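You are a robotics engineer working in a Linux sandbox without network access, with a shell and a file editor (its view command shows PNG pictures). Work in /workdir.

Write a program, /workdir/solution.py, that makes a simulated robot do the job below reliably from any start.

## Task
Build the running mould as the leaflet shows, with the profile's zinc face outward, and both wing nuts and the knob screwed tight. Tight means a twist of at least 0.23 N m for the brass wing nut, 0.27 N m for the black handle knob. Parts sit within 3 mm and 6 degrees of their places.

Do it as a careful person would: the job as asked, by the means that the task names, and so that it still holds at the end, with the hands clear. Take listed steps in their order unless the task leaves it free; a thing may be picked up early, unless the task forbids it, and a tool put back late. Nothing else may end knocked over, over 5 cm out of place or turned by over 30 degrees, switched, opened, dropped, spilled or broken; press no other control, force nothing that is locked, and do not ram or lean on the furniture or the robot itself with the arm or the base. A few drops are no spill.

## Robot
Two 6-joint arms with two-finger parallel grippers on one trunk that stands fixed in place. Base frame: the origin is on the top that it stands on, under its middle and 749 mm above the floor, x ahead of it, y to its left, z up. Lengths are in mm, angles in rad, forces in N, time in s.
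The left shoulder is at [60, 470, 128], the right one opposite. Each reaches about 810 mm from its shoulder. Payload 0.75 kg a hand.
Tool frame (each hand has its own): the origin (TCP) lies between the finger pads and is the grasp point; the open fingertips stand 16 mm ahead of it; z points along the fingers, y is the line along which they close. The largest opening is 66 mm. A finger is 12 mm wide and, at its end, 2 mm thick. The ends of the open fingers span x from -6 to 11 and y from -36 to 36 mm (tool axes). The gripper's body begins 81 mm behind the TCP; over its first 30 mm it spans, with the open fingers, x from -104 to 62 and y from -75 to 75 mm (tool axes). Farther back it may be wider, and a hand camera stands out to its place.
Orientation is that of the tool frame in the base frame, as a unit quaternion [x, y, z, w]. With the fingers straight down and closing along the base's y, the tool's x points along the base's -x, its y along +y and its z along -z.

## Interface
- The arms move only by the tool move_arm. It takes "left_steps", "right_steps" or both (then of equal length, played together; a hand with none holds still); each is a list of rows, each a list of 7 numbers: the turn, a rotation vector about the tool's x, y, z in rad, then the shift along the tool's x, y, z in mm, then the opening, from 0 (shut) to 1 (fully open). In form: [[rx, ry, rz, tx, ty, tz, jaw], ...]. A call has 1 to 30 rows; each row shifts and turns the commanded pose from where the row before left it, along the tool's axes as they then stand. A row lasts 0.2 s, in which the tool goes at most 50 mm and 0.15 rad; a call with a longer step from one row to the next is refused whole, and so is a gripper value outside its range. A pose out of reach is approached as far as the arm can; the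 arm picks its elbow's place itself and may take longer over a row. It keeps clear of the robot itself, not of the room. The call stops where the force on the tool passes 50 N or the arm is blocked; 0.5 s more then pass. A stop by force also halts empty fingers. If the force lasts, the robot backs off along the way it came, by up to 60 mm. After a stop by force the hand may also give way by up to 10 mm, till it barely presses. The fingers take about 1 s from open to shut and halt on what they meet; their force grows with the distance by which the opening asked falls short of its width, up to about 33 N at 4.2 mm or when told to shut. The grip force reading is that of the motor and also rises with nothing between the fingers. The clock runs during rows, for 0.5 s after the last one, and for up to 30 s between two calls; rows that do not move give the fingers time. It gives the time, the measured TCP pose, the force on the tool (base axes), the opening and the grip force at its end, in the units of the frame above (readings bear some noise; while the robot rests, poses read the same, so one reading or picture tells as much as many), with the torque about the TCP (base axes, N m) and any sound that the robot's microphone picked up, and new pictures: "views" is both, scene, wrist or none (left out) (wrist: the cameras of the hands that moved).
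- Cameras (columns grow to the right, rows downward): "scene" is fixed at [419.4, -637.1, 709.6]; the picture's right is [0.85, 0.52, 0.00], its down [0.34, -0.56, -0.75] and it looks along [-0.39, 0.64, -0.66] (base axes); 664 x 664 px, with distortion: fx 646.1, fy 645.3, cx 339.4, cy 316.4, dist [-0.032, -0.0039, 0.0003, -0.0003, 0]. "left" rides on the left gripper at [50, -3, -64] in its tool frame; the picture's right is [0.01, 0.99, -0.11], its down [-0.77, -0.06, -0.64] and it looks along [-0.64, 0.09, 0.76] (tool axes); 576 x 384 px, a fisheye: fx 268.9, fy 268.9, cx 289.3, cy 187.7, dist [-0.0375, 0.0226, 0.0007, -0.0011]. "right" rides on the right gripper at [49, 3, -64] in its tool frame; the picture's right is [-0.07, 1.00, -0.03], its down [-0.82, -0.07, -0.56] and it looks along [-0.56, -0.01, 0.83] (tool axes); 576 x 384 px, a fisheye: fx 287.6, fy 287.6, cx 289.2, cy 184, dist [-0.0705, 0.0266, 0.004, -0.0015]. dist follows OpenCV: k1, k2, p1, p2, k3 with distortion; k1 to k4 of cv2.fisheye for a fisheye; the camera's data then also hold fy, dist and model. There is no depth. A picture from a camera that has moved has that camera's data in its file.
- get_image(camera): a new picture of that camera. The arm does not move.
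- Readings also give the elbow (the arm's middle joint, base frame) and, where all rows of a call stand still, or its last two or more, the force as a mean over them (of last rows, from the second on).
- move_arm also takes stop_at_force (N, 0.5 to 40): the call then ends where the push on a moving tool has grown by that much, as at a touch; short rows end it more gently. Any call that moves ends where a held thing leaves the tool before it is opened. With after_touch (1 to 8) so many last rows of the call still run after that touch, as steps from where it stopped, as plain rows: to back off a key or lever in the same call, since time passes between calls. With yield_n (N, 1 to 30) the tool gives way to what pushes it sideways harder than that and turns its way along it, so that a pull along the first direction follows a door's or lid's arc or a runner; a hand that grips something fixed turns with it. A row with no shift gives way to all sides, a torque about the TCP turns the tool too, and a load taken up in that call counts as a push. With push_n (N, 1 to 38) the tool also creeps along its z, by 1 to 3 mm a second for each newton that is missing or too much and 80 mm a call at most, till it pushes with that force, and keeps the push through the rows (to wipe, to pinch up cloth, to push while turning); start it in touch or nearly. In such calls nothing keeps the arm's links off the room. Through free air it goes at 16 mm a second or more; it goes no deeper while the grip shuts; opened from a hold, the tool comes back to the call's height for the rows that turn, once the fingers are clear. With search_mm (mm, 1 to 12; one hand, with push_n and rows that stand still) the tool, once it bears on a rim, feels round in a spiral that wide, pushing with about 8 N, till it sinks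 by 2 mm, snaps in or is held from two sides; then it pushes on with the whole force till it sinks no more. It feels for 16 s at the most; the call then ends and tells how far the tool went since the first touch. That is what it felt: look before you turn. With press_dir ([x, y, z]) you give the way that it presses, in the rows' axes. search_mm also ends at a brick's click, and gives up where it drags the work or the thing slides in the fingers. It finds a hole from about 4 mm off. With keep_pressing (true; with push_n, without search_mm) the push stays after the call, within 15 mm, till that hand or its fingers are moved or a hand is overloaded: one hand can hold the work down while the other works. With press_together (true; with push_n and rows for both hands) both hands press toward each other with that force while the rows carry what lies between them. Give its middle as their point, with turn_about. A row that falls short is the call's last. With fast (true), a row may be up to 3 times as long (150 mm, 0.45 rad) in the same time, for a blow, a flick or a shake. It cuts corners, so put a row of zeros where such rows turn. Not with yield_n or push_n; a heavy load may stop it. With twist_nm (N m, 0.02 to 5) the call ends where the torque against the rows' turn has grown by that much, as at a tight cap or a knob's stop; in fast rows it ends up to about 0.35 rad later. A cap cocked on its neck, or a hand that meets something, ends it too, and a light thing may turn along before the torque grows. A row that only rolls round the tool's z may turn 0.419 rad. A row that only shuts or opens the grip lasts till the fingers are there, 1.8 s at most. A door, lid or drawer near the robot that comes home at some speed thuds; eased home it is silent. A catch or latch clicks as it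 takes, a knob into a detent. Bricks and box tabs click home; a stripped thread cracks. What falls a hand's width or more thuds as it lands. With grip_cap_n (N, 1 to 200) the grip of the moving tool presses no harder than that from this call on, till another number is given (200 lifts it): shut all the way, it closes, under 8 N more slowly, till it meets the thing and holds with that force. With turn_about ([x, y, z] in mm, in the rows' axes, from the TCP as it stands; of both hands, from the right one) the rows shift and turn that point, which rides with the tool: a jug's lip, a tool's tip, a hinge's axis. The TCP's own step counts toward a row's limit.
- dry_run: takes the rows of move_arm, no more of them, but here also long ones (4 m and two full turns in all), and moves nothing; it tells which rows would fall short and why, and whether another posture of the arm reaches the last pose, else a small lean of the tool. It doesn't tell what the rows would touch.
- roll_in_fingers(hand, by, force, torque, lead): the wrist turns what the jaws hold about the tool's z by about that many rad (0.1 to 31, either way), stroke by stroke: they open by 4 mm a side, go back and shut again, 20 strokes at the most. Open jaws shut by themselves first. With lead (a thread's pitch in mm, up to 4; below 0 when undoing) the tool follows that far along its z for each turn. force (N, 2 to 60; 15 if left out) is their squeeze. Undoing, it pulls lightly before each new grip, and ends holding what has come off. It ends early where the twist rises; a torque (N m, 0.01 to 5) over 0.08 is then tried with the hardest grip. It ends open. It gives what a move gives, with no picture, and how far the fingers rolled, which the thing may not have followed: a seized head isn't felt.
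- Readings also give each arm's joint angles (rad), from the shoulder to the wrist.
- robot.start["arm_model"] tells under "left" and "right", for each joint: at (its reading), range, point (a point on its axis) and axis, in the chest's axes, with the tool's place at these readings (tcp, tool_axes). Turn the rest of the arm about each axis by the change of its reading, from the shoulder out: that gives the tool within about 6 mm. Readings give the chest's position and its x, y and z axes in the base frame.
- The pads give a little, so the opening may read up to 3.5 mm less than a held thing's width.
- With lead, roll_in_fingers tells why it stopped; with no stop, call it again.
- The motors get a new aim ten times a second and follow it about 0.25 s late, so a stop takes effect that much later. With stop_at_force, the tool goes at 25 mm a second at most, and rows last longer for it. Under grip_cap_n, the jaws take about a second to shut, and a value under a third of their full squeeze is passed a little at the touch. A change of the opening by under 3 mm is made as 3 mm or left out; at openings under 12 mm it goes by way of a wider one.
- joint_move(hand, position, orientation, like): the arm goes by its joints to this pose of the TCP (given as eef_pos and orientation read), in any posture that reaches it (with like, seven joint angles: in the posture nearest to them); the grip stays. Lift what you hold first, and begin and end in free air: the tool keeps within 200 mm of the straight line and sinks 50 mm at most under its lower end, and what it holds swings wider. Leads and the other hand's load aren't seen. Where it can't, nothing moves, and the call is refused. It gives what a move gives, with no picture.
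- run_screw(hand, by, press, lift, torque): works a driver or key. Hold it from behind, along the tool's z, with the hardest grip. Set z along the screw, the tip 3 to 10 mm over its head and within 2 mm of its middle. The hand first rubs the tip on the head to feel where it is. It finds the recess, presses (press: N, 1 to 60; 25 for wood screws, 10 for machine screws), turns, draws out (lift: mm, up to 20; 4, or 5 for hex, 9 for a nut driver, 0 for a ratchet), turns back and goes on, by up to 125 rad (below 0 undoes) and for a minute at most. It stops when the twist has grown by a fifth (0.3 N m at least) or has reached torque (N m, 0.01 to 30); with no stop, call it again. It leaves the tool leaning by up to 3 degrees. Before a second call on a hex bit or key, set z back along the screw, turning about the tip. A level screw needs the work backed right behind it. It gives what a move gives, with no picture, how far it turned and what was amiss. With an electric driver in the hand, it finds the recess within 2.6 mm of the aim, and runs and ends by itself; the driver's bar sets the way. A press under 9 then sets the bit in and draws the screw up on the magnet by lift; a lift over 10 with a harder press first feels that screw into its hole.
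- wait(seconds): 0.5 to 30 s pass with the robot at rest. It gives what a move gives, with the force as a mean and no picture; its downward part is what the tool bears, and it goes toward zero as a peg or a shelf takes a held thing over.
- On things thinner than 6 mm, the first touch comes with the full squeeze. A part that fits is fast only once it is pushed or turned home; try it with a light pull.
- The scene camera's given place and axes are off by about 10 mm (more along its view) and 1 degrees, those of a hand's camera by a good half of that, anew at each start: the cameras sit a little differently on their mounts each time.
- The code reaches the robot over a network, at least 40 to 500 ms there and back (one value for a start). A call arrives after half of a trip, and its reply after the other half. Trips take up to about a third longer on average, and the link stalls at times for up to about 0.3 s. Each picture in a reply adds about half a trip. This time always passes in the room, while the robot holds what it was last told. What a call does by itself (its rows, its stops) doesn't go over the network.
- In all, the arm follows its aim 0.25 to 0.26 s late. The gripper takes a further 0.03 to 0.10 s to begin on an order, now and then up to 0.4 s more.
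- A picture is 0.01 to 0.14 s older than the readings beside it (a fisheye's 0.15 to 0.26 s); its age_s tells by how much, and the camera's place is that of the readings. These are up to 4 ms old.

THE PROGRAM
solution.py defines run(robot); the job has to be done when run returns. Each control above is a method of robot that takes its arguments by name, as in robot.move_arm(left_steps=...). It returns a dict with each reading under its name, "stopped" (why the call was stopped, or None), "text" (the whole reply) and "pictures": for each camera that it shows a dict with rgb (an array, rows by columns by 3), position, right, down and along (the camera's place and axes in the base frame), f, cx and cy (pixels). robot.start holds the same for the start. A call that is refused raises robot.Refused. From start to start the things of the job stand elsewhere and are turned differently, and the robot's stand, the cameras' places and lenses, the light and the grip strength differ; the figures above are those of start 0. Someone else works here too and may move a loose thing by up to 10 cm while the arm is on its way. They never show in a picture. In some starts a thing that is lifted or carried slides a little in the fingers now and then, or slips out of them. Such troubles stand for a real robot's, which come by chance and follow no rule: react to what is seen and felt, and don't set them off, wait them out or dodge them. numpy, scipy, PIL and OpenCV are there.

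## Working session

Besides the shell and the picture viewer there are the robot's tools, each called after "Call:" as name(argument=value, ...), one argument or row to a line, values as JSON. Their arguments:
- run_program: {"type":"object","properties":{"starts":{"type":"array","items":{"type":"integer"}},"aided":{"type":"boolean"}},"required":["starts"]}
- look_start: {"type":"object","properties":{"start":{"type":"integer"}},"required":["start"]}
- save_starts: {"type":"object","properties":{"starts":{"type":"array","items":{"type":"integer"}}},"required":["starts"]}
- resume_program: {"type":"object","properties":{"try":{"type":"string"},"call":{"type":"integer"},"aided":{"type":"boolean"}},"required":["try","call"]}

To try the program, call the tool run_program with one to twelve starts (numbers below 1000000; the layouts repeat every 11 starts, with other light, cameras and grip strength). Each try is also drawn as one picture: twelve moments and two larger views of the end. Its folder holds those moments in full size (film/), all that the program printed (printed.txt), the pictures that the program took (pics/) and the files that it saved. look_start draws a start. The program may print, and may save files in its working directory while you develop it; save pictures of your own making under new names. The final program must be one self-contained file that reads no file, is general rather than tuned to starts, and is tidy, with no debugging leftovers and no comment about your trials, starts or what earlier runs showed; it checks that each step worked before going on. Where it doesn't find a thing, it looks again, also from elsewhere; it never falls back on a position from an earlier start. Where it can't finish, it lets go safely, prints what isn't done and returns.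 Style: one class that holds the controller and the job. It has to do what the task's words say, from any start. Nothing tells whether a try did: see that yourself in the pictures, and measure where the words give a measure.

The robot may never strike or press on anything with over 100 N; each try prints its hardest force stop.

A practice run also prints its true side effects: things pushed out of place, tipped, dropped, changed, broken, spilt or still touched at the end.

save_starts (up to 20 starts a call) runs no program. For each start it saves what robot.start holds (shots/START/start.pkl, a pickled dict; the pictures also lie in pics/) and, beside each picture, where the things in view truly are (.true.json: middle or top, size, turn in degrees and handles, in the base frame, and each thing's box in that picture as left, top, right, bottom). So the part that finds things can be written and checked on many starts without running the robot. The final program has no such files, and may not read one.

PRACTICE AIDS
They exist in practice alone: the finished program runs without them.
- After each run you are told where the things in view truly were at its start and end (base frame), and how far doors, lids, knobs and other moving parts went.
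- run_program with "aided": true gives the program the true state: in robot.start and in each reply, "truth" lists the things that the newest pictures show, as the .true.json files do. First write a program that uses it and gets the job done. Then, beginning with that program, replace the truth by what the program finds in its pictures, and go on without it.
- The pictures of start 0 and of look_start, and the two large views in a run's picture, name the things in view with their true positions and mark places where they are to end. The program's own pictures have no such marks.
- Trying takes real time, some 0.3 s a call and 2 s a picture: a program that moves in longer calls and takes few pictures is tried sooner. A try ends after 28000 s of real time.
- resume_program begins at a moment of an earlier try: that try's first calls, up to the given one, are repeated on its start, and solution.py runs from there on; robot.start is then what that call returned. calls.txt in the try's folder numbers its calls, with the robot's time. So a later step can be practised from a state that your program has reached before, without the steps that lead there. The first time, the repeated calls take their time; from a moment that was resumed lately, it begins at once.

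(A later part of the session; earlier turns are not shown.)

```bash
cd /workdir && cat src/12_plan.py src/14_build.py
```

```text
    # ------------------------------------------------------------ choosing grips and places

    def sized(self, pose):
        return rigid(pose[:3, :3], self.scale * pose[:3, 3])

    def seat(self, step):
        """Where a step's part belongs, as the slipper and the stock now stand."""
        hosts = self.mould + self.site[len(self.mould):]
        a, b = (carry(hosts[host].pose @ self.sized(step.seat), (self.scale * x, 0, 0))
                for host, x in zip(step.hosts, (-HOLES, HOLES)))
        return at(*(a + b) / 2, np.arctan2(b[1] - a[1], b[0] - a[0]))

    def grasps(self, part, touch=None):
        """Tool poses in the part's frame, each with a mark against it."""
        touch = touch or part.kind
        for (rank, hold), spin, slant, tilt in product(enumerate(touch.holds), touch.spins, touch.slants, TILTS):
            pinch = rigid(rot(2, spin + slant) @ DOWN @ rot(1, tilt), self.scale * np.array(hold) + 5 * abs(tilt) * UP)
            grasp = pinch @ at(-PADS[0, 3], 0, touch.beyond - TIPS)
            if np.all(distance_to(part, carry(part.pose @ grasp, PALM_BALLS[:, :3])) > PALM_BALLS[:, 3] + 3):
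                yield grasp, 0.15 * ((rank + 1) // 2) + 1.5 * abs(tilt) + 2 * abs(slant)

    def awkwardness(self, arm, tool, part, lift, turns=(0,)):
        """How hard it is to bring a hand straight down to a pose at a part, and turn it there: from 0 to infinity."""
        low, high = self.posture(arm, at(z=5) @ tool), self.posture(arm, at(z=lift) @ tool)
        if low is None or high is None or stride(low - high) > 250 + 2 * lift:
            return np.inf
        turned = [low + turn * ROLL for turn in turns]
        if not (self.allowed(arm, turned[0]) and self.allowed(arm, turned[-1])):
            return np.inf
        gap = self.scale * part.kind.width + 2 * SIDE_GAP
        room = self.room(np.vstack([self.balls(arm, q, gap)[:-4] for q in turned + [(low + high) / 2, high]]), [part],
                         MAST_BALLS + (0, 0, 0, 12))
        if room < 0 or self.meets_base(arm, low):
            return np.inf
        mishaps = sum(norm(differ(tool, pose) / np.repeat([130, 0.15], 3)) < 1 for pose in arm.mishaps)
        return 5 * max(0, 0.9 - high[2])**2 + max(0, abs(low[5]) - 2.6) + 3 * np.exp(-room / 1.5) + 0.5 * mishaps

    def meets_base(self, arm, q):
        """Whether the robot would hold the hand off the arm's own base in this posture, or just beyond it."""
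        tool, key = forward(q), (arm.name, *q.round(2))
        near = norm(tool[:2, 3]) < 215 or (-280 < tool[0, 3] < 0 and abs(tool[1, 3]) < 175)
        if near and key not in self.held_off:
            beyond = inverse(at(*-8 * unit(tool[:2, 3]), -10) @ tool)
            way = [self.command(arm, q) for q in np.linspace(arm.q, beyond, 12)]
            self.held_off[key] = "last pose" in self.robot.dry_run(**{arm.name + "_steps": self.rows(arm, way)})["text"]
        return self.held_off.get(key, False)

    def plan(self, part, seats, lift=0, arms=None):
        """The best way to take a part where it stands and lower it onto one of the seats, or None."""
        best, known = Record(cost=99), {}

        def rate(arm, tool, lift):
            key = (arm.name, lift, *tool.round(2).ravel())
            if key not in known:
                known[key] = self.awkwardness(arm, tool, part, lift)
            return known[key]

        for (grasp, mark), arm in product(sorted(self.grasps(part), key=lambda pair: pair[1]), arms or self.arms):
            wrist = carry(grasp, (0, 0, -HAND)) + lift * UP
            for seat in seats if mark < best.cost - 0.1 else ():
                if norm(carry(seat, wrist) - arm.base[:3, 3]) < REACH:
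                    cost = mark + rate(arm, part.pose @ grasp, 60)
                    cost += rate(arm, seat @ grasp, lift + 25) if cost < best.cost - 0.1 else np.inf
                    if cost < best.cost:
                        best = Record(cost=cost, part=part, arm=arm, grasp=grasp, seat=seat)
        return best if best.cost < 99 else None

    def plan_step(self, step, part, arms=None):
        seats = [self.seat(step) @ at(z=step.release, yaw=turn) for turn in part.kind.alike]
        return self.plan(part, seats, self.scale * step.entries[0] - step.release, arms)

    def plan_screwing(self, step, part):
        """Which hand turns a part on its stud, from which posture, and how the other holds the mould; or None."""
        stud, best, stroke = self.seat(step), Record(cost=99), np.linspace(0, STROKE + 0.3, 7)
        handles = [(self.mould[0], SLIPPER_ENDS, 0)] * (part.name == "nut")
        handles += [(brace, brace.kind, len(handles)) for brace in self.mould if brace.name == "brace"]
        holds = sorted(((fault + mark / 4 + 2 * np.exp(-norm((handle.pose @ grasp - stud)[:2, 3]) / 60), handle, grasp)
                        for handle, touch, fault in handles for grasp, mark in self.grasps(handle, touch)), key=first)
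        height = TIPS + self.scale * part.kind.holds[0][2] + (3.5 if part.name == "nut" else -part.kind.beyond)
        for arm in self.arms:
            helper, turns = self.other(arm), []
            for yaw in ANY_TURN:
                tool = stud @ rigid(rot(2, yaw) @ DOWN, (0, 0, height))
                if (cost := self.awkwardness(arm, tool, part, 40, stroke)) < best.cost:
                    q = inverse(inv(arm.base) @ tool)
                    turns.append((cost, tool, np.vstack([self.balls(arm, q + turn * ROLL, OPEN) for turn in stroke])))
            for mark, handle, grasp in holds if turns else ():
                if mark + min(turn[0] for turn in turns) < best.cost - 0.1:
                    mark += self.awkwardness(helper, handle.pose @ grasp, handle, handle.kind.hover + 7)
                    for cost, tool, swept in turns if mark < best.cost else ():
                        q = inverse(inv(helper.base) @ handle.pose @ grasp)
                        room = apart(self.balls(helper, q, handle.kind.width), swept)
                        if room > 15 and (cost := cost + mark + 2 * np.exp(-room / 12)) < best.cost:
                            hold = Record(arm=helper, part=handle, grasp=grasp)
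                            best = Record(cost=cost, arm=arm, start=inv(stud) @ tool, hold=hold)
        return best if best.cost < 99 else None

    def on_bench(self, points):
        """How far points lie within the part of the bench that was seen."""
        return -(points[..., :2] @ self.bench_edges[:, :2].T + self.bench_edges[:, 2]).max(-1)

    def stake_out(self, pose):
        self.site = [new_part(name, self.scale, pose) for name in ("slipper", "stock")]
        self.site += [new_part("brace", self.scale, pose @ self.sized(brace_seat(side, 0))) for side in (-1, 1)]

    def in_the_way(self, part):
        """Whether a loose part stands on the site, or so near that the mould would keep the hand from it."""
        if part.name not in ("stock", "brace", "nut", "knob") or among(part, self.mould):
            return False
        site = self.site[:{"stock": 1, "brace": 2}.get(part.name, 4)]
        return any(distance_to(thing, carry(part.pose, part.solid.spots)).min() < 10
                   or distance_to(thing, middle(part)[None]) < 48 for thing in site)

    def plan_aside(self, part, step=None):
        """A plan that sets a part down clear of the site, and where it can be taken to a step's seat; or None."""
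        home, spots, fitting = part.pose, [], []
        shoulder = self.nearest(middle(part)).base[:2, 3]
        for x, y, yaw in RANDOM.uniform((-120, -340, 0), (340, 340, 2 * np.pi), (700, 3)):
            part.pose, far = at(x, y, self.bench, yaw), norm((x, y) - shoulder)
            balls = cloud(part.solid, part.pose)
            within = far < 680 and self.on_bench(balls).min() > 15 and abs(balls[:, 1]).max() < 355
            if within and not self.in_the_way(part):
                spots.append((min(45, self.room(balls, [part])) - max(0, far - 560) / 8, part.pose))
        for room, part.pose in sorted(spots, key=first, reverse=True):
            if room > 5 and len(fitting) < 12 and (not step or price(self.plan_step(step, part)) < 2.5):
                fitting.append(part.pose)
        part.pose = home
        return self.plan(part, fitting)

    def plan_slide(self, part, touch, spots):
        """A plan that slides a part to the first possible spot, touching it elsewhere than at its holds; or None."""
        part.kind = touch
        plan = next(filter(None, (self.plan(part, [spot]) for spot in spots)), None)
        part.kind = KINDS[part.name]
        return plan

    def plan_drag(self, part, step):
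        """A plan that slides a brace away from an arm's base, to where it can be picked up; or None."""
        home, spots = part.pose, []
        away = unit((middle(part) - self.nearest(middle(part)).base[:3, 3]) * (1, 1, 0))
        for length, turn in product((70, 100, 130), (0, 0.5, -0.5, 1, -1, 1.5, -1.5)):
            way = [at(*share * length * rot(2, turn) @ away) @ home for share in (0.25, 0.5, 0.75, 1)]
            balls, part.pose = np.vstack([cloud(part.solid, pose) for pose in way]), way[-1]
            free = self.room(balls, [part]) > 5 and self.on_bench(middle(part)) > 50
            if free and (onward := self.plan_step(step, part)):
                spots.append((onward.cost + length / 500, part.pose))
        part.pose = home
        return self.plan_slide(part, BRACE_BACK, [spot for _, spot in sorted(spots, key=first)])

    def rehearsal(self, site):
        """The costs, one by one, of building the mould with the slipper at this pose."""
        slipper, hands = self.named("slipper")[0], {part.name: self.nearest(middle(part)) for part in self.parts}
        for part in filter(self.in_the_way, self.parts):
            yield 1 + (part.name != "nut") + price(self.plan(part, [part.pose])) / 2
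            part.pose = AWAY
        if site is not slipper.pose:
            yield 1.5 + price(self.plan(slipper, [site]))
        slipper.pose, self.mould = site, [slipper]
        for step in STEPS:
            plan = cheapest(self.plan_step(step, part) for part in self.named(step.kind))
            if plan is None:
                part = min(self.named(step.kind), key=lambda part: part.pose[2, 3])
                if part.pose is not AWAY:
                    yield 1 if part.name == "brace" or not part.kind.foot and self.plan(part, [part.pose]) else np.inf
                part.pose = self.seat(step)
                plan = self.plan_step(step, part, [hands[part.name]])
            if plan is None:
                yield 4
                plan = self.plan_step(step, part)
            yield price(plan)
            plan.part.pose = plan.seat
            self.mould.append(plan.part)
            if step.twist:
                yield price(self.plan_screwing(step, plan.part))

    def rehearse(self, site, limit):
        """What it would cost to build the mould at a site, reckoned no further than the limit."""
        poses, total = [part.pose for part in self.parts], 0
        self.stake_out(site)
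        for cost in self.rehearsal(site):
            if (total := total + cost) >= limit:
                break
        place(self.parts, poses)
        self.mould = []
        return total

    def choose_site(self):
        """A pose for the slipper at which the mould has room and every part can be brought to it."""
        slipper = self.named("slipper")[0]
        sites = np.array([at(x, y, self.bench, yaw) for x, y, yaw in product(
            range(-40, 341, 15), range(-180, 181, 15), np.radians(range(0, 360, 10)))])

        def spread_out(points):
            return self.scale * np.array(points) @ sites[:, :3, :3].transpose(0, 2, 1) + sites[:, None, :3, 3]

        def strain(points, name, reach):
            shoulder = self.nearest(middle(self.named(name)[0])).base[:3, 3]
            return ((norm((spread_out(points) - shoulder)[..., :2], axis=2) - reach).clip(0) / 50)**2

        cost = (strain([(0, 0, 0), (70, -12, 0)], "pin", 500).sum(1)
                + strain([(82, 44, 0), (82, -44, 0)], "brace", 520).clip(0, 1.2).sum(1)
                + strain([(0, STUD_Y, 0), (0, -STUD_Y, 0), (STUD_X, 0, 0)], "knob", 480).clip(0, 1.2).sum(1))
        studs = spread_out([(0, STUD_Y, 0), (0, -STUD_Y, 0), (STUD_X, 0, 0), (70, 0, 0)])
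        keep = (cost < 7) & (self.on_bench(studs).min(1) > 0) & (norm(studs[..., :2], axis=2).min(1) > 85)
        sites, cost = sites[keep], cost[keep]
        border = spread_out([(x, y, 10) for x in (-20, 20) for y in range(-110, 111, 20)]
                            + [(x, y, 10) for x in range(-42, 229, 18) for y in (9, -9 - 14 * (x > 0))])
        room = np.minimum(norm(border[..., :2], axis=2) - 63, self.on_bench(border)).min(1)
        for thing in self.fixtures + self.named("block"):
            room = np.minimum(room, distance_to(thing, border.reshape(-1, 3)).reshape(border.shape[:2]).min(1))
        tight = np.where(room > 6, 2 * np.exp(-room / 10), np.inf)
        for part in self.named("nut") + self.named("brace") + self.named("knob"):
            cost += norm((border - middle(part))[..., :2], axis=2).min(1) < 48
        order = np.argsort(cost + tight + RANDOM.uniform(0, 0.7, len(cost)))
        trials, best = [(tight[k], sites[k]) for k in order[:300] if tight[k] < np.inf], (np.inf, None)
        self.stake_out(slipper.pose)
        stock = cloud(self.site[1].solid, slipper.pose)
        if min(self.room(stock, [part for part in self.parts if part.name != "block"]), *self.on_bench(stock)) > 20:
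            trials.insert(0, (0, slipper.pose))
        for rank, (mark, site) in enumerate(trials):
            if rank < 100 or best[0] > 8:
                best = min(best, (mark + self.rehearse(site, best[0] - mark + 0.01), site), key=first)
        if best[1] is None:
            raise RuntimeError("there is no room to build the mould")
        self.stake_out(best[1])
        return best[1]
    # ------------------------------------------------------------ the build

    def set_up(self):
        for arm in self.arms:
            self.hop(arm, arm.q)
        views = self.survey()
        if not self.calibrate(views):
            raise RuntimeError("the bench's grain doesn't show")
        self.take_stock(views)

    def shift(self, plan):
        """Moves a part to another place on the bench."""
        if plan is None:
            raise RuntimeError("no hand can move a part that has to be moved")
        self.take(plan)
        self.put_down(plan.arm, plan.seat)

    def lay_slipper(self):
        site, slipper = self.choose_site(), self.named("slipper")[0]
        for part in filter(self.in_the_way, self.parts):
            self.shift(self.plan_aside(part))
        if site is not slipper.pose:
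            self.shift(self.plan(slipper, [site]))
        self.mould = [slipper]
        self.stake_out(slipper.pose)

    def fetch(self, step):
        """Picks up a part for a step, if need be after moving it to where a hand can take it to its seat."""
        parts = self.named(step.kind)
        braces = [part for part in parts if part.name == "brace"]
        for attempt in range(4):
            if plan := cheapest(self.plan_step(step, part) for part in parts):
                return self.take(plan)
            if plan := cheapest(self.plan_aside(part, step) for part in parts if self.plan(part, [part.pose])):
                self.shift(plan)
            elif plan := cheapest(self.plan_slide(part, BRACE_SIDES, [part.pose]) for part in braces):
                self.draw_in(plan)
            elif plan := cheapest(self.plan_drag(part, step) for part in braces):
                self.drag(plan)
        raise RuntimeError(f"the {step.name} is out of reach")

    def set_on(self, step):
        """Brings a part to a step's seat and leaves it there."""
        if not any(arm.held for arm in self.arms):
            self.fetch(step)
        plan = self.errand
        self.insert(step, plan)
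        self.let_go(plan.arm)
        if self.confirm(plan.arm, step, plan.part):
            return plan.part
        if not step.twist and abs(self.offsets(step, plan.part)[:, :2]).max() < 4:
            self.press(plan)
        raise RuntimeError(f"the {step.name} didn't sit right")

    def mount(self, step):
        there = [part for part in self.named(step.kind) if self.in_place(step, part)]
        part = there[0] if there else self.set_on(step)
        if step.twist and self.mould[-1].name == "brace":
            self.lock_square(step, part)
        elif step.twist:
            self.screw(step, part)
        self.mould.append(part)

    def advance(self):
        """Does the next piece of the job."""
        if len(self.parts) < len(KIT):
            self.set_up()
        elif not self.mould:
            self.lay_slipper()
        else:
            self.mount(STEPS[len(self.mould) - 1])
        self.errand = None

    # ------------------------------------------------------------ mishaps

    def free_hands(self):
        for arm in self.arms:
            arm.mishaps.append(self.tool(arm))
            held = self.holding(arm)
            self.hop(arm, self.joints(arm))
            if held:
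                self.withdraw(arm)
            elif arm.opening < OPEN or self.clearance(arm, arm.q) < MARGIN:
                self.let_go(arm)
        self.stand_back()

    def put_back(self):
        if self.errand and self.errand.arm.held:
            self.put_down(self.errand.arm, self.errand.home)

    def lay_down(self):
        for arm in filter(self.holding, self.arms):
            self.lower(arm, self.bench + TIPS, 8)
            self.let_go(arm)

    def retrieve(self, part):
        """Looks where the mould is, and where a part has got to that is in no hand."""
        parts = self.company(part)
        if among(parts[0], self.mould):
            self.relocate(parts)
            if self.drop_to_rest(STEPS[len(self.mould) - 1], part, self.close_up(part)):
                return
        elif self.mould:
            self.relocate(self.mould)
        for name in ("block", "pin", "plate") if part.kind.foot else ():
            for thing in self.named(name):
                self.relocate([thing])
        if not part.kind.foot:
            self.relocate([part])

    def recover(self):
        """Gets from a mishap to where the present piece of the job can be begun again."""
        self.free_hands()
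        plan = self.errand
        if plan and plan.arm.held and plan.home[2, 3] < self.bench + 2.5 and not plan.part.kind.foot:
            self.put_back()
        if plan and plan.arm.held:
            self.relocate(self.mould)
            self.check_grip(plan.arm)
        elif plan:
            self.retrieve(plan.part)
            self.mould = self.mould if len(self.mould) > 1 else []

    def build(self):
        """Does the job piece by piece, and lets go safely if one keeps failing."""
        faults, mishaps = (RuntimeError, ValueError, self.robot.Refused), 0
        while len(self.mould) <= len(STEPS) and mishaps < 8:
            try:
                if mishaps:
                    self.recover()
                self.advance()
                mishaps = 0
            except faults as fault:
                print(f"Mishap: {fault}.")
                self.note("MISHAP", fault)
                mishaps += 1
        for action in [self.free_hands, self.put_back, self.lay_down] * bool(mishaps) + [self.stand_back] * 2:
            with suppress(*faults):
                action()
        undone = (["slipper"] + [step.name for step in STEPS])[len(self.mould):]
        print(f"Not done: {', '.join(undone)}." if undone else "The running mould is built and screwed tight.")
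```

```bash
cd /workdir && sed -n 1,230p src/13_hand.py
```

```text
    # ------------------------------------------------------------ fine motion

    def line(self, arm, shift, pace):
        """Postures that lead straight on from where the tool is, each as far ahead as the joints' friction asks."""
        start, lead = self.tool(arm), -np.sign(shift[2]) * PITCH * arm.lead
        return [inverse(inv(arm.base) @ at(*point) @ start) + lead
                for point in np.linspace(0, shift, 2 + int(norm(shift) / pace))[1:]]

    def rise(self, arm, lift):
        self.play(arm, self.line(arm, lift * UP, 6))

    def withdraw(self, arm):
        """Raises a hand till it and its load are clear of what they were between."""
        ends = ((lift, self.posture(arm, at(z=lift) @ self.tool(arm))) for lift in range(45, 120, 15))
        self.rise(arm, next((lift for lift, q in ends if q is not None and self.clearance(arm, q) > 3), 45))

    def jaws(self, arm, opening):
        arm.opening = min(opening, OPEN)
        self.play(arm, [arm.q] * 4)

    def settle(self, arm, tool, keys, tolerance):
        """Comes down to a pose afresh until, for all the joints' friction, key points of the tool are in place."""
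        goal = inverse(inv(arm.base) @ tool)
        back = inverse(inv(arm.base) @ at(z=12) @ tool) - SLACK
        lead = arm.lead
        for attempt in range(10):
            self.hop(arm, back + lead)
            self.hop(arm, goal + lead)
            miss = goal - self.joints(arm)
            off = carry(self.tool(arm), keys) - carry(tool, keys)
            self.note("settle", off[:, :2].ravel(), differ(self.tool(arm), tool)[2:] * (1, 1e3, 1e3, 1e3), self.push(arm))
            if max(norm(off[:, :2], axis=1).max(), norm(miss) / 0.03) < tolerance * (1 + attempt / 8):
                arm.lead = lead
                return
            if self.push(arm) > 20:
                break
            lead = (lead + miss * max(0.4, 0.8 - attempt / 5)).clip(-0.04, 0.04)
        raise RuntimeError(f"the {arm.name} hand doesn't get to its place")

    def lower(self, arm, height, force):
        """Lowers the tool step by step to a height, or till it pushes with this force; returns how far short it is."""
        top, idle = self.tool(arm)[2, 3], max(self.push(arm), 3 - 10 * arm.load)
        way, sunk, easy = self.line(arm, (min(height - top, 0) - 15) * UP, 0.5), 0, arm.q
        while (short := self.tool(arm)[2, 3] - height) > 0.7:
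            sunk += int(np.clip(2 * short, 3, 10))
            if sunk >= len(way):
                break
            self.hop(arm, way[sunk - 1])
            self.note("lower", self.tool(arm)[:3, 3] - (0, 0, height), np.array(self.reply[arm.name + "_ft_force"]))
            if self.push(arm) < idle + 3:
                easy = arm.q
            elif self.push(arm) > idle + force:
                self.hop(arm, easy)
                break
        return self.tool(arm)[2, 3] - height

    def approach(self, arm, tool):
        """Travels to a little way over a pose."""
        for lift in (25, 15, 5):
            q = self.posture(arm, at(z=lift) @ tool)
            if q is not None and q[2] > 0.55:
                return self.travel(arm, q)
        raise RuntimeError(f"the {arm.name} arm can't reach its work")

    # ------------------------------------------------------------ handling

    def own_view(self, arm):
        """A view whose camera is taken as exact, so that things are placed as this hand will meet them."""
        view = self.look(arm)
        view.doubt = view.doubt / 100
        return view

    def sight(self, arm, parts):
        if not self.track([self.own_view(arm)], self.resting(parts, give=2)):
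            raise RuntimeError(f"the {parts[-1].name} isn't where it should be")

    def company(self, part):
        """A part, after those on which it stands."""
        spots = carry(part.pose, part.solid.spots)
        for hosts in (self.mould, self.named("block") if part.kind.foot else []):
            if any(distance_to(host, spots).min() < 3 for host in hosts):
                return hosts + [part] * (not among(part, hosts))
        return [part]

    def depth(self, part):
        """How far under a part's rim the fingertips hold it."""
        return self.scale * (part.kind.rim - part.kind.holds[0][2]) + part.kind.beyond

    def straddle(self, plan, parts, play=2 * SIDE_GAP):
        """Lowers the open fingers round a part that stands with these parts."""
        arm, part = plan.arm, plan.part
        clear = at(z=min(part.kind.hover, part.solid.high[2] - carry(plan.grasp, (0, 0, TIPS))[2] + 8))
        arm.opening = OPEN
        self.approach(arm, clear @ part.pose @ plan.grasp)
        for tolerance in (1.5, 0.6):
            self.sight(arm, parts)
            self.settle(arm, clear @ part.pose @ plan.grasp, [(0, 0, TIPS)], tolerance)
        self.jaws(arm, self.scale * part.kind.width + play)
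        if self.lower(arm, (part.pose @ plan.grasp)[2, 3], 6) > 4:
            raise RuntimeError(f"the fingers don't get round the {part.name}")

    def shut_on(self, arm, part):
        self.jaws(arm, 0)
        self.note("grip", self.gap(arm), self.scale * part.kind.width, self.reply[arm.name + "_grip_force"])
        if not -5 < self.gap(arm) - self.scale * part.kind.width < 2:
            raise RuntimeError(f"the fingers don't hold the {part.name}")

    def begin(self, plan):
        self.errand = plan
        self.park(self.other(plan.arm))

    def take(self, plan):
        """Picks a part up. One that slides down in the fingers is set back and taken deeper."""
        arm, part, parts = plan.arm, plan.part, self.company(plan.part)
        self.begin(plan)
        self.straddle(plan, parts)
        plan.home = part.pose
        for attempt in range(4):
            self.shut_on(arm, part)
            slid = differ(inv(self.tool(arm)) @ part.pose @ plan.grasp, at()) * (1, 0, 1, 0, 1, 0)
            arm.held, arm.grip, arm.load = part, nudge(at(), slid) @ inv(plan.grasp), part.kind.mass * self.scale**3
            self.withdraw(arm)
            self.check_grip(arm)
            sunk = (self.tool(arm) - part.pose @ plan.grasp)[2, 3]
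            self.note("sunk", float(sunk))
            if sunk < 7:
                return
            self.lower(arm, (plan.home @ plan.grasp)[2, 3] + sunk - 4, 5)
            part.pose = at(z=max(0, (self.tool(arm) - plan.home @ plan.grasp)[2, 3] - sunk)) @ plan.home
            self.jaws(arm, self.scale * part.kind.width + 1.5 * SIDE_GAP)
            arm.held, arm.load = None, 0.0
            self.lower(arm, (part.pose @ plan.grasp)[2, 3], 6)
        raise RuntimeError(f"the {part.name} keeps sliding in the fingers")

    def holding(self, arm):
        """Whether a part is still in the hand; it is taken to be where the hand is."""
        if arm.held:
            arm.held.pose = self.tool(arm) @ arm.grip
            if self.gap(arm) < 0.35 * arm.held.kind.width:
                arm.held, arm.load = None, 0.0
        return arm.held is not None

    def check_grip(self, arm):
        """Finds how the part lies in the fingers. The other hand helps with the plate, which its own sees edge on."""
        part, views = arm.held, []
        if part.name == "plate" and self.holding(arm) and self.post_watcher(arm):
            views.append(self.look(self.other(arm)))
            self.park(self.other(arm))
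        views.append(self.own_view(arm))
        if not self.holding(arm):
            raise RuntimeError(f"the {part.name} has slipped out of the fingers")
        trials = [(self.follow(views, self.gripped(arm, 0.02, sunk)) - 0.12 * (sunk > 0), part.pose)
                  for sunk in np.arange(0, self.depth(part), 5)]
        arm.grip = inv(self.tool(arm)) @ max(trials, key=first)[1]
        self.track(views, self.gripped(arm, 0.02))
        arm.grip = inv(self.tool(arm)) @ part.pose

    def let_go(self, arm):
        self.holding(arm)
        self.jaws(arm, self.gap(arm) + 2 * SIDE_GAP + 3)
        arm.held, arm.load = None, 0.0
        self.withdraw(arm)
        self.jaws(arm, OPEN)

    def put_down(self, arm, spot):
        part = arm.held
        self.approach(arm, at(z=12) @ spot @ inv(arm.grip))
        self.check_grip(arm)
        tool = spot @ inv(arm.grip)
        self.settle(arm, at(z=12 + 4 * part.kind.foot) @ tool, [(0, 0, TIPS)], 1.0)
        self.lower(arm, tool[2, 3] - 4, 6)
        self.let_go(arm)
        self.sight(arm, [part])

    def draw_in(self, plan):
        """Shuts the jaws off a part's middle, so that one finger draws it along the bench."""
        self.begin(plan)
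        self.straddle(plan, [plan.part], OPEN)
        self.shut_on(plan.arm, plan.part)
        plan.part.pose = plan.part.pose @ at(y=plan.grasp[1, 3])
        self.let_go(plan.arm)

    def drag(self, plan):
        """Slides a part along the bench with the fingertips on its back."""
        arm, part = plan.arm, plan.part
        self.begin(plan)
        self.straddle(plan, [part], OPEN)
        way = self.line(arm, (plan.seat - part.pose)[:3, 3] * (1, 1, 0), 5)
        self.play(arm, [arm.q] * (30 - len(way)) + way, push_n=7, press_dir=(-self.tool(arm)[2, :3]).tolist())
        self.note("dragged", self.tool(arm)[:3, 3], np.array(self.reply[arm.name + "_ft_force"]))
        part.pose = self.tool(arm) @ inv(plan.grasp)
        self.hop(arm, self.joints(arm))
        self.let_go(arm)
        self.sight(arm, [part])

    def post_watcher(self, arm):
        """Brings the other hand to where its camera best shows how the held part stands to the mould."""
        arm.held.pose = self.tool(arm) @ arm.grip
        watcher, poses = self.other(arm), [part.pose for part in self.parts]
        if watcher.opening < OPEN:
            self.jaws(watcher, OPEN)
        points = carry(arm.held.pose, self.scale * np.array(arm.held.kind.keys))
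        keys = Record(points=points.repeat(3, 0), rates=np.tile(np.diag([1, 1, 0.5]), (len(points), 1)))
        arm.field = open_field(arm.lens, arm.mount, self.gap(arm))

        def uncertainty(q):
            held, mould = self.gripped(arm), self.resting(self.mould, give=2)
            views = [self.imagine(arm, self.joints(arm)), self.imagine(watcher, q)]
            covariance = fit(views, [held, mould], self.parts, (2,))[0]
            place(self.parts, poses)
            rates = np.hstack([body_rates(keys, held.pivot), -body_rates(keys, mould.pivot)])
            return np.trace(rates @ covariance @ rates.T)

        postures = self.vantages(watcher, points.mean(0), (110, 200), (0.2, 0.9), 24)
        return self.visit(watcher, sorted(postures, key=uncertainty))

    def members(self):
        """The mould's parts, each as a body to fit about its seat."""
        return list(map(mounted, self.mould, [self.mould[0].pose] + [self.seat(step) for step in STEPS]))

    def measure(self, views, body):
        """Finds the mould, and a part in the hand or newly on the mould; returns whether the views show both."""
        bodies = [body, self.resting(self.mould, give=2)]
        if not all(self.track(views, body) for body in bodies):
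            return False
        fit(views, bodies, self.parts, (3, 2))
        fit(views, bodies[:1] + self.members(), self.parts, (2, 2))
        return True

    def turn_to(self, step, pose):
```

```bash
cd /workdir && sed -n 231,430p src/13_hand.py
```

```text
        """Of the turns that leave a step's part as it was, the one that brings its seat nearest to a pose."""
        return min(KINDS[step.kind].alike, key=lambda turn: abs(wrap(yaw_of(self.seat(step)) + turn - yaw_of(pose))))

    def offsets(self, step, part):
        """How far a part's key points are from their places in the mould."""
        keys = self.scale * np.array(part.kind.keys)
        return carry(inv(self.seat(step)) @ part.pose @ at(yaw=-self.turn_to(step, part.pose)), keys) - keys

    def insert(self, step, plan):
        """Lowers the held part onto its seat, and looks at each entry whether it has gone in."""
        arm, part, entries = plan.arm, plan.part, self.scale * np.array(step.entries)
        keys, aim = self.scale * np.array(part.kind.keys), np.array([0, step.aside])
        turn = self.turn_to(step, plan.seat)

        def tool(lift):
            return self.seat(step) @ at(*aim, lift, turn) @ inv(arm.grip)

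        def offsets():
            views = [self.own_view(arm), self.look(self.other(arm))]
            if not (self.holding(arm) and self.measure(views, self.gripped(arm))):
                raise RuntimeError(f"the {step.name} doesn't show over the mould")
            arm.grip = inv(self.tool(arm)) @ part.pose
            self.note("off", self.offsets(step, part), differ(part.pose, self.seat(step) @ at(yaw=turn))[3:] * 1e3)
            return self.offsets(step, part)

        def sinks(lift, under):
            self.lower(arm, tool(lift)[2, 3], 8)
            return offsets()[:, 2].max() < under

        self.approach(arm, tool(entries[0] + 8))
        self.settle(arm, tool(entries[0] + 12), carry(arm.grip, keys), 1.5)
        for attempt in range(6):
            if attempt % 2 == 0:
                self.post_watcher(arm)
            for _ in range(5):
                if norm(offsets()[:, :2] - aim, axis=1).max() < 0.6:
                    break
                self.settle(arm, tool(entries[0] + 6), carry(arm.grip, keys), 0.45)
            entered = all(sinks(entry - 8, entry - 2.5) for entry in entries)
            if entered and (step.twist or sinks(step.release or -2, step.release + 8)):
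                return
            off = self.offsets(step, part)
            aim = aim - 0.3 * (off[:, :2].mean(0) - (0, step.aside)).clip(-1.5, 1.5)
            self.rise(arm, entries[0] + 12 - off[:, 2].min())
        raise RuntimeError(f"the {step.name} doesn't go in")

    def drop_to_rest(self, step, part, views):
        """Finds a part between where it was let go and its seat; returns whether the views show it."""
        seat = self.seat(step) @ at(yaw=self.turn_to(step, part.pose))
        trials, off = [], differ(part.pose, seat)
        for share in np.linspace(0, 1, 2 + int(abs(off[2]) / 8)):
            part.pose = nudge(seat, share * off)
            trials.append((self.follow(views, mounted(part, part.pose, 2)) - 0.1 * share, part.pose))
        part.pose = max(trials, key=first)[1]
        return self.measure(views, mounted(part, part.pose, 2))

    def in_place(self, step, part, loose=True):
        """Whether a part is on its seat or, if it is yet to be screwed down, on its stud."""
        off, height = self.offsets(step, part), self.scale * step.entries[0] - 1 if loose and step.twist else 2.7
        return norm(off[:, :2], axis=1).max() < 6 and abs(off[:, 2]).max() < height

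    def confirm(self, arm, step, part, loose=True):
        """Whether a part that a hand has just left sits right, seen from where the hands are or from all round."""
        def sits(views):
            return self.drop_to_rest(step, part, views) and self.in_place(step, part, loose)

        return sits([self.own_view(arm), self.look(self.other(arm))]) or sits(self.close_up(part))

    def press(self, plan):
        """Pushes a part that has stuck on its way down with the shut fingertips."""
        arm, tool = plan.arm, at(z=self.depth(plan.part) + 12) @ plan.part.pose @ plan.grasp
        self.park(self.other(arm))
        self.approach(arm, tool)
        self.jaws(arm, 0)
        self.settle(arm, tool, [(0, 0, TIPS)], 1.0)
        self.lower(arm, tool[2, 3] - 50, 14)
        self.let_go(arm)

    # ------------------------------------------------------------ screwing

    def tighten(self, arm, part, turn, idle, twist):
        """Turns on with the hardest grip, a little at a time; returns whether the part bore well over this twist."""
        self.jaws(arm, 0)
        width, borne, peak = self.scale * part.kind.width, [0], 0
        losing = np.clip(self.gap(arm), width - 4, width - 1) - 1
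        for angle in arm.q[5] + np.r_[0.012:0.05:0.012, 0.08:turn:0.03]:
            if peak > twist + 0.2 or borne[-1] > 3 * twist or self.gap(arm) < losing:
                break
            self.roll(arm, angle, 0.05)
            borne.append(self.twist(arm) - idle)
            peak = max(peak, np.mean(borne[-2:]))
        self.note("tight", self.gap(arm), float(idle), np.array(borne) * 10, self.tool(self.other(arm))[:3, 3])
        if peak < twist + 0.13 and self.gap(arm) < width - 6:
            raise RuntimeError(f"the {part.name} has left the fingers")
        return peak >= twist + 0.13

    def run_down(self, arm, part, start, twist):
        """Turns a part stroke by stroke, each from the same posture, till it is tight; returns whether it is."""
        self.jaws(arm, OPEN - 10)
        self.roll(arm, arm.q[5] + 0.1, 0.05)
        idle, stops = [self.twist(arm)], 0
        while len(idle) < 30 and stops < 6:
            self.jaws(arm, self.scale * part.kind.width + part.kind.fork)
            if self.roll(arm, start[5] + STROKE, 0.12, twist_nm=0.2):
                self.note("stroke", self.tool(arm)[:3, 3] - (arm.base @ forward(start))[:3, 3], self.gap(arm), self.twist(arm), np.array(self.reply[arm.name + "_ft_force"]), self.tool(self.other(arm))[:3, 3], self.reply["t"])
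                idle.append(self.twist(arm))
            elif self.tighten(arm, part, min(0.75, start[5] + STROKE + 0.2 - arm.q[5]), np.median(idle), twist):
                return True
            else:
                stops += 1
            self.jaws(arm, OPEN - 10)
            self.roll(arm, start[5], 0.39)
            arm.q = arm.q + 0.5 * (start - self.joints(arm)) * (1 - ROLL)
        return False

    def engage(self, step, part):
        """Has one hand hold the mould and sets the other round a part; returns that arm and its strokes' start."""
        plan = self.plan_screwing(step, part)
        if plan is None:
            raise RuntimeError(f"the hands have no room to screw the {step.name}")
        arm, start = plan.arm, self.seat(step) @ plan.start
        self.note("screwing", arm.name, plan.cost, carry(inv(self.mould[0].pose), (plan.hold.part.pose @ plan.hold.grasp)[:3, 3]), np.degrees(np.arccos(-plan.hold.grasp[2, 2])))
        ahead = (yaw_of(start) - yaw_of(part.pose)) % np.pi * (part.name == "nut")
        fork = Record(arm=arm, part=part, grasp=inv(part.pose) @ start @ at(yaw=ahead))
        self.park(arm)
        self.straddle(plan.hold, self.mould + [part])
        self.shut_on(plan.hold.arm, plan.hold.part)
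        self.straddle(fork, self.mould + [part])
        self.hop(arm, self.joints(arm))
        return arm, inverse(inv(arm.base) @ self.seat(step) @ plan.start)

    def disengage(self, arm, step, part, lag):
        """Takes both hands off the mould; the turned part trails its hand by the lag."""
        part.pose = at(*self.seat(step)[:3, 3], yaw_of(self.tool(arm)) + lag)
        self.jaws(arm, OPEN - 20)
        self.let_go(arm)
        self.let_go(self.other(arm))

    def screw(self, step, part):
        arm, start = self.engage(step, part)
        tight = self.run_down(arm, part, start, step.twist)
        self.disengage(arm, step, part, 0.5)
        part.pose = at(z=6) @ part.pose
        if not (self.confirm(arm, step, part, loose=False) and tight):
            raise RuntimeError(f"the {step.name} isn't screwed tight")

    def ease(self, step, part):
        """Undoes a tight part by about half a turn."""
        arm, start = self.engage(step, part)
        for angle in (arm.q[5], start[5] + STROKE):
            self.jaws(arm, OPEN - 10)
            self.roll(arm, angle, 0.39)
            self.jaws(arm, 0)
            self.roll(arm, start[5], 0.12, twist_nm=1)
        self.disengage(arm, step, part, -0.5)

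    def skew(self, nut):
        """How far the low brace's outer hole stands to the side of where a square mould has it."""
        slipper, stock, _, _, brace, _ = self.mould
        views = self.overlook(middle(stock), (200, 260))
        if not self.track(views, self.resting(self.mould + [nut], give=2)):
            raise RuntimeError("the mould isn't where it should be")
        fit(views, self.members(), self.parts)
        fit(views, self.members(), self.parts, (2, 2))
        self.note("skew", carry(inv(slipper.pose) @ brace.pose, self.scale * np.array(brace.kind.keys))[:, :2], carry(inv(slipper.pose) @ stock.pose, (165 * self.scale, 0, 0)))
        return max(carry(inv(slipper.pose) @ brace.pose, self.scale * np.array(brace.kind.keys)), key=first)[1]

    def square_up(self, nut):
        """Swings the stock square to the slipper, by shutting the jaws on its stud just past where that belongs."""
        slipper, stock = self.mould[:2]
        for attempt in range(3):
            skew = self.skew(nut)
            if abs(skew) < 0.8 or not (plan := self.plan_slide(stock, STOCK_STUD, [stock.pose])):
                return
            plan.grasp = inv(stock.pose) @ slipper.pose @ at(y=-1.5 * np.sign(skew)) @ plan.grasp
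            self.park(self.other(plan.arm))
            self.straddle(plan, self.mould + [nut], SIDE_GAP)
            self.jaws(plan.arm, 0)
            self.note("stud", self.gap(plan.arm), carry(inv(slipper.pose), self.tool(plan.arm)[:3, 3]))
            self.let_go(plan.arm)

    def lock_square(self, step, nut):
        """Screws the first nut tight, which fixes the stock's angle; it is eased again while that is out of square."""
        for attempt in range(4):
            self.square_up(nut)
            self.screw(step, nut)
            if attempt == 3 or abs(self.skew(nut)) < 1.4 + 0.15 * attempt:
                return
            self.ease(step, nut)
```

```bash
cd /workdir && cat src/04_calib.py && cat dev/h.py dev/log.py dev/r1.py dev/t8.py dev/t9.py dev/t4.py; cat dev.sh build.sh lg.sh sh.sh
```

```text
# ---------------------------------------------------------------- calibration on the bench's grain

# Postures of the right arm, mirrored for the left, that show its half of the bench and exercise every joint.
SURVEY = np.array([(0.99, 0.02, 1.54, -0.16, 1.74, -2.26), (1.11, -0.23, 1.88, -0.43, 1.78, -0.58),
                   (2.3, 0.05, 1.7, -0.95, 1.82, -0.89), (2.37, -0.16, 1.99, -0.44, 2.04, -1.14),
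                   (2.39, -0.69, 2.19, -0.33, 1.19, 2.31), (1.44, -0.16, 1.78, 0.42, 2.0, 1.25),
                   (1.31, 0.45, 0.89, 0.56, 1.89, 1.82), (1.12, -0.04, 1.7, 0.59, 1.42, 2.57),
                   (0.83, -0.7, 2.2, 0.85, 1.47, 2.2), (0.93, -0.58, 1.92, 0.28, 1.49, 0.51)])
# Spread of an arm's errors: joint zeros, give under weight, the camera's seat, the shoulder's seat.
ERROR_SPREAD = np.array([[0.015] * 3 + [0.04] * 3, [0.002] * 6, [5] * 3 + [0.006] * 3, [3] * 3 + [0.005, 0.005, 1e-6]])


def marks_in_square(view, corner):
    """Strength, seeming place, angle and looks of each small mark that a view shows in a square of the bench."""
    grid = level_grid(corner, corner + 480, 0, 1)
    pixels = pixels_of(view, grid)
    grain = sample(blur(np.log(view.lens["rgb"].mean(2, dtype=np.float32) + 8), 0.7), pixels)
    grain -= blur(grain, 10)
    usable = cv2.erode(sample(view.mask, pixels) * (np.abs(grain) < 0.4), np.ones((13, 13)))
    usable[view.T[2, 3] < 0.4 * norm(grid - view.T[:3, 3], axis=2)] = 0
    picture = np.clip(128 + 500 * grain, 0, 255).astype(np.uint8)
    marks, looks = cv2.SIFT_create(contrastThreshold=0.02).detectAndCompute(picture, np.pad(usable[30:-30, 30:-30], 30))
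    return [(mark.response, (*(mark.pt + corner - 0.25), 0), np.radians(mark.angle), looks[i])
            for i, mark in enumerate(marks) if mark.size < 14]


def grain_marks(view):
    """Distinct marks in a view of the bench: where they seem to lie, their looks, and the rays to them."""
    marks = [mark for offset in product((450, 30), repeat=2) for mark in marks_in_square(view, view.T[:2, 3] - offset)]
    marks = sorted(marks, key=first, reverse=True)[:700]
    places, angles, looks = (np.array([mark[k] for mark in marks]) for k in (1, 2, 3))
    return Record(places=places, angles=angles, looks=looks, rays=unit(carry(inv(view.T), places.reshape(-1, 3))))


def shared_marks(a, b):
    """The rays of two views to the marks that both show, or None."""
    if min(len(a.places), len(b.places)) < 10:
        return None
    pairs = [(x.queryIdx, x.trainIdx) for x, y in cv2.BFMatcher().knnMatch(a.looks, b.looks, 2)
             if x.distance < 0.8 * y.distance]
    i, j = np.array(pairs, int).reshape(-1, 2).T
    likely = (norm(a.places[i] - b.places[j], axis=1) < 110) & (np.abs(wrap(a.angles[i] - b.angles[j])) < 0.4)
    i, j = i[likely], j[likely]
    if len(i) < 8:
        return None
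    agree = cv2.findHomography(a.places[i, :2], b.places[j, :2], cv2.RANSAC, 2)[1].ravel() > 0
    return (a.rays[i[agree][:80]], b.rays[j[agree][:80]]) if agree.sum() >= 8 else None


def landing(view, rays, bench):
    """Where rays meet the bench, how that changes with the camera's pose, and a pixel's size there."""
    rays = rays @ view.T[:3, :3].T
    length = (bench - view.T[2, 3]) / rays[:, 2]
    lever = rays * length[:, None]
    shift = np.dstack([np.tile(np.eye(2), (len(rays), 1, 1)), -rays[:, :2] / rays[:, 2:]])
    size = length / view.lens["f"] / np.abs(rays[:, 2])**0.5
    return view.T[:2, 3] + lever[:, :2], np.dstack([shift, np.cross(lever[:, None], shift)]), size


def joint_readings(arm, lens):
    return inverse(inv(arm.shoulder) @ camera_pose(lens) @ inv(arm.bracket))


def true_joints(errors, q, load=0.0):
    return q + errors[0] + errors[1] * weight_torque(q, load)


def true_camera(arm, errors, q):
    """The camera's pose at the joint readings q, and how it changes with each of the arm's errors."""
    base = nudge(arm.shoulder, errors[3])
    tool, points, axes = skeleton(true_joints(errors, q))
    camera = tool @ nudge(arm.bracket, errors[2])
    joints = np.hstack([np.cross(axes, camera[:3, 3] - points), axes]).T
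    shoulder = np.eye(6)
    shoulder[:3, 3:] = np.cross(np.eye(3), camera[:3, 3]).T
    return base @ camera, np.hstack([joints, joints * weight_torque(q), np.kron(np.eye(2), tool[:3, :3]), shoulder])


def add_rows(system, columns, rates, misses):
    """Adds weighted rows, rates @ step = misses, to the normal equations in system."""
    system[np.ix_(columns, np.r_[columns, -1])] += rates.T @ np.column_stack([rates, misses])


def adjust(arms, views):
    """Finds the arms' errors and the views' poses; returns the bench's height and the marks that lie on it."""
    grain = [grain_marks(view) for view in views]
    links = [(i, j, rays) for i in range(len(views)) for j in range(i) if (rays := shared_marks(grain[i], grain[j]))]
    count, bench = 6 * len(views) + 24 * len(arms) + 1, 0.0
    slots = {arm.name: 6 * len(views) + 24 * k + np.arange(24) for k, arm in enumerate(arms)}
    for doubt in (60, 30, 15, 8, 4, 2, 1, 0.6, 0.5, 0.5, 0.5):
        system, marks = np.zeros((count, count + 1)), [np.zeros((0, 2))]
        for i, j, rays in links:
            (p, one, a), (q, two, b) = landing(views[i], rays[0], bench), landing(views[j], rays[1], bench)
            size = np.hypot(a, b)
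            one[:, :, 2] -= (p - q) * ((a / size)**2 / (views[i].T[2, 3] - bench))[:, None]
            two[:, :, 2] += (p - q) * ((b / size)**2 / (views[j].T[2, 3] - bench))[:, None]
            off = norm(p - q, axis=1) / size
            weight = 1 / (1 + (off / (2 * doubt))**2) / max(0.35, doubt / 2) / size
            rates = np.dstack([one, -two, (two - one)[:, :, 2]]) * weight[:, None, None]
            add_rows(system, np.r_[6 * i:6 * i + 6, 6 * j:6 * j + 6, count - 1], rates.reshape(-1, 13),
                     ((q - p) * weight[:, None]).ravel())
            if np.median(off) < 1:
                marks.append(p[off < 1])
        for k, view in enumerate(views):
            camera, rates = true_camera(view.arm, view.arm.errors, joint_readings(view.arm, view.lens))
            trust = 1 / np.repeat([0.35, 0.001], 3)
            trust /= np.sqrt(1 + (norm(differ(camera, view.T) * trust) / (7 * doubt))**4)
            add_rows(system, np.r_[6 * k:6 * k + 6, slots[view.arm.name]],
                     np.hstack([np.eye(6), -rates]) * trust[:, None], differ(camera, view.T) * trust)
        for arm in arms:
            add_rows(system, slots[arm.name], np.diag(1 / ERROR_SPREAD.ravel()), -(arm.errors / ERROR_SPREAD).ravel())
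        add_rows(system, [count - 1], np.array([[0.1]]), [-0.1 * bench])
        step = np.linalg.solve(system[:, :-1], system[:, -1])
        bench += step[-1]
        for k, view in enumerate(views):
            view.T = nudge(view.T, step[6 * k:6 * k + 6])
        for arm in arms:
            arm.errors = arm.errors + step[slots[arm.name]].reshape(4, 6)
            arm.mount, arm.base = nudge(arm.bracket, arm.errors[2]), nudge(arm.shoulder, arm.errors[3])
    return bench, np.vstack(marks)


import glob,pickle,time,os,sys
exec(compile(''.join(open(f).read() for f in sorted(glob.glob('/workdir/src/*.py'))),'/workdir/dev/all.py','exec'))
open('/workdir/dev/all.py','w').write(''.join(open(f).read() for f in sorted(glob.glob('/workdir/src/*.py'))))
from common import tile
from lay import things
from PIL import Image
def raw(f):
    d,V=pickle.load(open(f,'rb'));m=MouldBuilder.__new__(MouldBuilder);m.__dict__=d;return m,V
def load(s): return raw(f'/workdir/dev/cal{s}.pkl')
def truth(s):
    out=[]
    for t in things(s):
        k=[k for k in list(SHAPES)+['leaflet'] if t['name'].endswith(k)][0];out.append((k,at(*t['centre'][:2],t['foot_top_z'][0],np.radians(t['yaw'])),t['size']))
    sc=[z[0]/268 for k,p,z in out if k=='stock'][0]
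    return [(k,p@at(-92.5*sc,7*sc) if k=='stock' else p) for k,p,z in out],sc
exec(open('/workdir/dev/dbg.py').read())
MouldBuilder.note=lambda m,*a:None
def snap(run,n):
    f=sorted(glob.glob(f'/workdir/runs/{run}/v_{n}_*.pkl'),key=os.path.getmtime)[0];m,V=raw(f)
    for v in V: prepare(v)
    for p in m.parts: p.kind=KINDS[p.name];p.solid=resized(SHAPES[p.name],m.scale)
    return m,V,f.split('_')[-1][:-4]
"""logging hooks for dev runs"""
def _fmt(x):
    if isinstance(x,np.ndarray): return '['+' '.join('%.1f'%v for v in x.ravel())+']'
    return '%.2f'%x if isinstance(x,float) else str(x)
def _note(m,*a):
    print(' ',getattr(m.robot,'n',0),*map(_fmt,a),file=open('log.txt','a'))
    if a[0]=='MISHAP':
        import traceback;print(m.robot.n,traceback.format_exc(),file=open('err.txt','a'));ckpt(m,'mishap')
MouldBuilder.note=_note
_snapped=set()
def _snap(m,views,tag,show=None):
    n=getattr(m.robot,'n',0)
    if n in _snapped: return
    _snapped.add(n)
    _pk.dump((dict(m.__dict__,robot=None,views=None,reply={k:x for k,x in m.reply.items() if k!='pictures'}),[slim(v) for v in views]),open(f'v_{n}_{tag}.pkl','wb'))
_follow=MouldBuilder.follow
def _f(m,views,body,*a,**k):
    p=body.parts[0].pose
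    if len(views)<5: _snap(m,views,body.parts[0].name)
    r=_follow(m,views,body,*a,**k)
    if len(views)<5: m.note('follow',body.parts[0].name,len(views),float(r),body.step*DEG)
    return r
MouldBuilder.follow=_f
hook('find',lambda m,r,p,*a:m.note('find',p[0].name,r,xyzt(p[0].pose)))
hook('drop_to_rest',lambda m,r,st,p,V:m.note('rest',r,len(V),m.offsets(st,p)))
hook('relocate',lambda m,r,p:m.note('relocated',p[0].name,xyzt(p[0].pose)))
hook('calibrate',lambda m,r,V:m.note('bench',m.bench))
hook('take_stock',lambda m,r,V:m.note('scale',float(m.scale)))
hook('choose_site',lambda m,r:m.note('site',xyzt(r)))
hook('take',lambda m,r,pl:m.note('take',pl.part.name,r,pl.arm.name,'tilt',np.degrees(np.arccos(-pl.grasp[2,2])),pl.cost))
hook('post_watcher',lambda m,r,arm:m.note('watcher',r,(inv(m.tool(arm))@m.tool(m.other(arm))@m.other(arm).mount)[:3,3]))
hook('set_up',lambda m,r:ckpt(m,'set_up'))
hook('lay_slipper',lambda m,r:ckpt(m,'slipper'))
hook('insert',lambda m,r,st,pl:ckpt(m,'inserted '+st.name))
hook('mount',lambda m,r,st:ckpt(m,st.name))
hook('drag',lambda m,r,pl:m.note('drag',r,xyzt(pl.seat),xyzt(pl.part.pose),pl.grasp[:3,3]))
_screw=MouldBuilder.screw
def _s(m,*a): ckpt(m,'before screw');return _screw(m,*a)
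MouldBuilder.screw=_s
_seen={}
def _truth(m,r,arm):
    for t in getattr(m.robot,'truth',None) or []:
        v=np.array(t['centre']+[t['tilt']]);L=_seen.setdefault(t['name'].split()[-1],[])
        if not any(abs(v-w).max()<4 for w in L[-(2 if t['name'][-3:] in('nut','ace') else 1)*2:]):
            L.append(v);m.note('TRUE',t['name'].split()[-1],t['centre'],'yaw',t['yaw'],'tilt',t['tilt'])
hook('look',_truth)
def run(robot):
    m=MouldBuilder(Spy(robot))
    try: m.build()
    except Exception:
        import traceback;t=traceback.format_exc();print(t.splitlines()[-1]);open('err.txt','a').write(t)
        ckpt(m,'failed')
    import resource;m.note('rss',resource.getrusage(0).ru_maxrss//1024)
from h import *
import re,h
for r in ['037_start53','038_start55','038_start56','041_start67','041_start72','041_start74','041_start75','038_start63','037_start51','038_start60']:
    L=open(f'/workdir/runs/{r}/log.txt').read();L=L[L.rindex('== checkpoint high wing nut'):];n=int(re.search(r'(\d+) off',L).group(1));out=[]
    for e,use in ((0,[0,1]),(.5,[0,1]),(1,[0,1]),(0,[0]),(0,[1])):
        h.SHAPE_ERROR=e;m,V,_=snap(r,n);a=V[0].arm;b=m.gripped(a);p0=a.held.pose;m.measure([V[i] for i in use],b) if len(use)>1 else m.track([V[i] for i in use],b)
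        out.append('%4.0f'%(1e3*differ(a.held.pose,p0)[3:]@m.tool(a)[:3,1]))
    print(r,*out,'prior tilt %.0f'%(1e3*np.cross(UP,p0[:3,2])@m.tool(a)[:3,1]),'vs pick %.0f'%(1e3*differ(a.grip,inv(m.errand.grasp))[4]))
from t4 import *
import re,h
ims=[]
for r in ['037_start53','038_start55','038_start56','041_start67','041_start75','038_start60']:
    L=open(f'/workdir/runs/{r}/log.txt').read();L=L[L.rindex('== checkpoint high wing nut'):];n=int(re.search(r'(\d+) off',L).group(1));out=[]
    for k in (0,1):
        m,V,_=snap(r,n);a=V[0].arm;b=m.gripped(a,.005);p0=a.held.pose;b.spread[:3]=3 if k else 1
        if k: ims.append(crop(V[1],carry(p0,(0,0,25)),m.parts+fingers(m.tool(a),m.gap(a)),[a.held]+m.mould,80,3))
        m.track([V[k]],b);out.append(carry(a.held.pose,(0,0,42))-carry(p0,(0,0,42)))
        s0=m.seat(STEPS[7]);ok=m.track([V[k]],m.resting(m.mould,give=3));out.append((m.seat(STEPS[7])-s0)[:3,3])
    print(r,'own ball/mould',out[0].round(1),out[1].round(1),'watcher ball/mould',out[2].round(1),out[3].round(1),m.joints(a))
tile(ims,3,'a.png')
from h import *
def crop(v,P,parts,show,r=45,k=4):
    im=draw(v,parts,k,show);c=(pixels_of(v,np.array([P],float))[0]*k).astype(int);im=np.pad(im,((400,400),(400,400),(0,0)));c=(c+400).clip(r*k,np.array(im.shape[1::-1])-r*k)
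    return im[c[1]-r*k:c[1]+r*k,c[0]-r*k:c[0]+r*k]
if __name__=='__main__':
    ims=[]
    for n in (1283,1420,1424):
        m,V,_=snap('041_start76',n);kn=m.named('knob')[0];kn.pose=at(176.5,-349,m.bench)
        for v in V: ims.append(crop(v,middle(kn),m.parts,[kn],*((40,4) if n<1400 else (80,2))))
    tile(ims,4,'a.png')
#!/bin/sh
# dev.sh body.py : sources + hooks + a dev run()
cd /workdir && cat src/*.py dev/dbg.py dev/log.py "$1" > solution.py && python3 -c "import ast;ast.parse(open('solution.py').read())"
#!/bin/sh
cd /workdir && cat src/*.py | grep -v '^ *self\.note(' > solution.py && python3 -c "import ast;ast.parse(open('solution.py').read())" && ! grep -n 'note(' solution.py
#!/bin/sh
grep -vE "${2:-settle}" /workdir/runs/$1/log.txt | cut -c1-200 | sed -E 's/(settle \[[^]]*\] \[[^]]*\]).*\]/\1/;'
#!/bin/sh
awk -v a=$2 -v b=$3 '{n=($1=="!"||$1=="?"||$1=="refused")?$2:$1; if(n+0>=a&&n+0<=b)print}' /workdir/runs/$1/log.txt | grep -vE "${4:-settle}" | cut -c1-190
```

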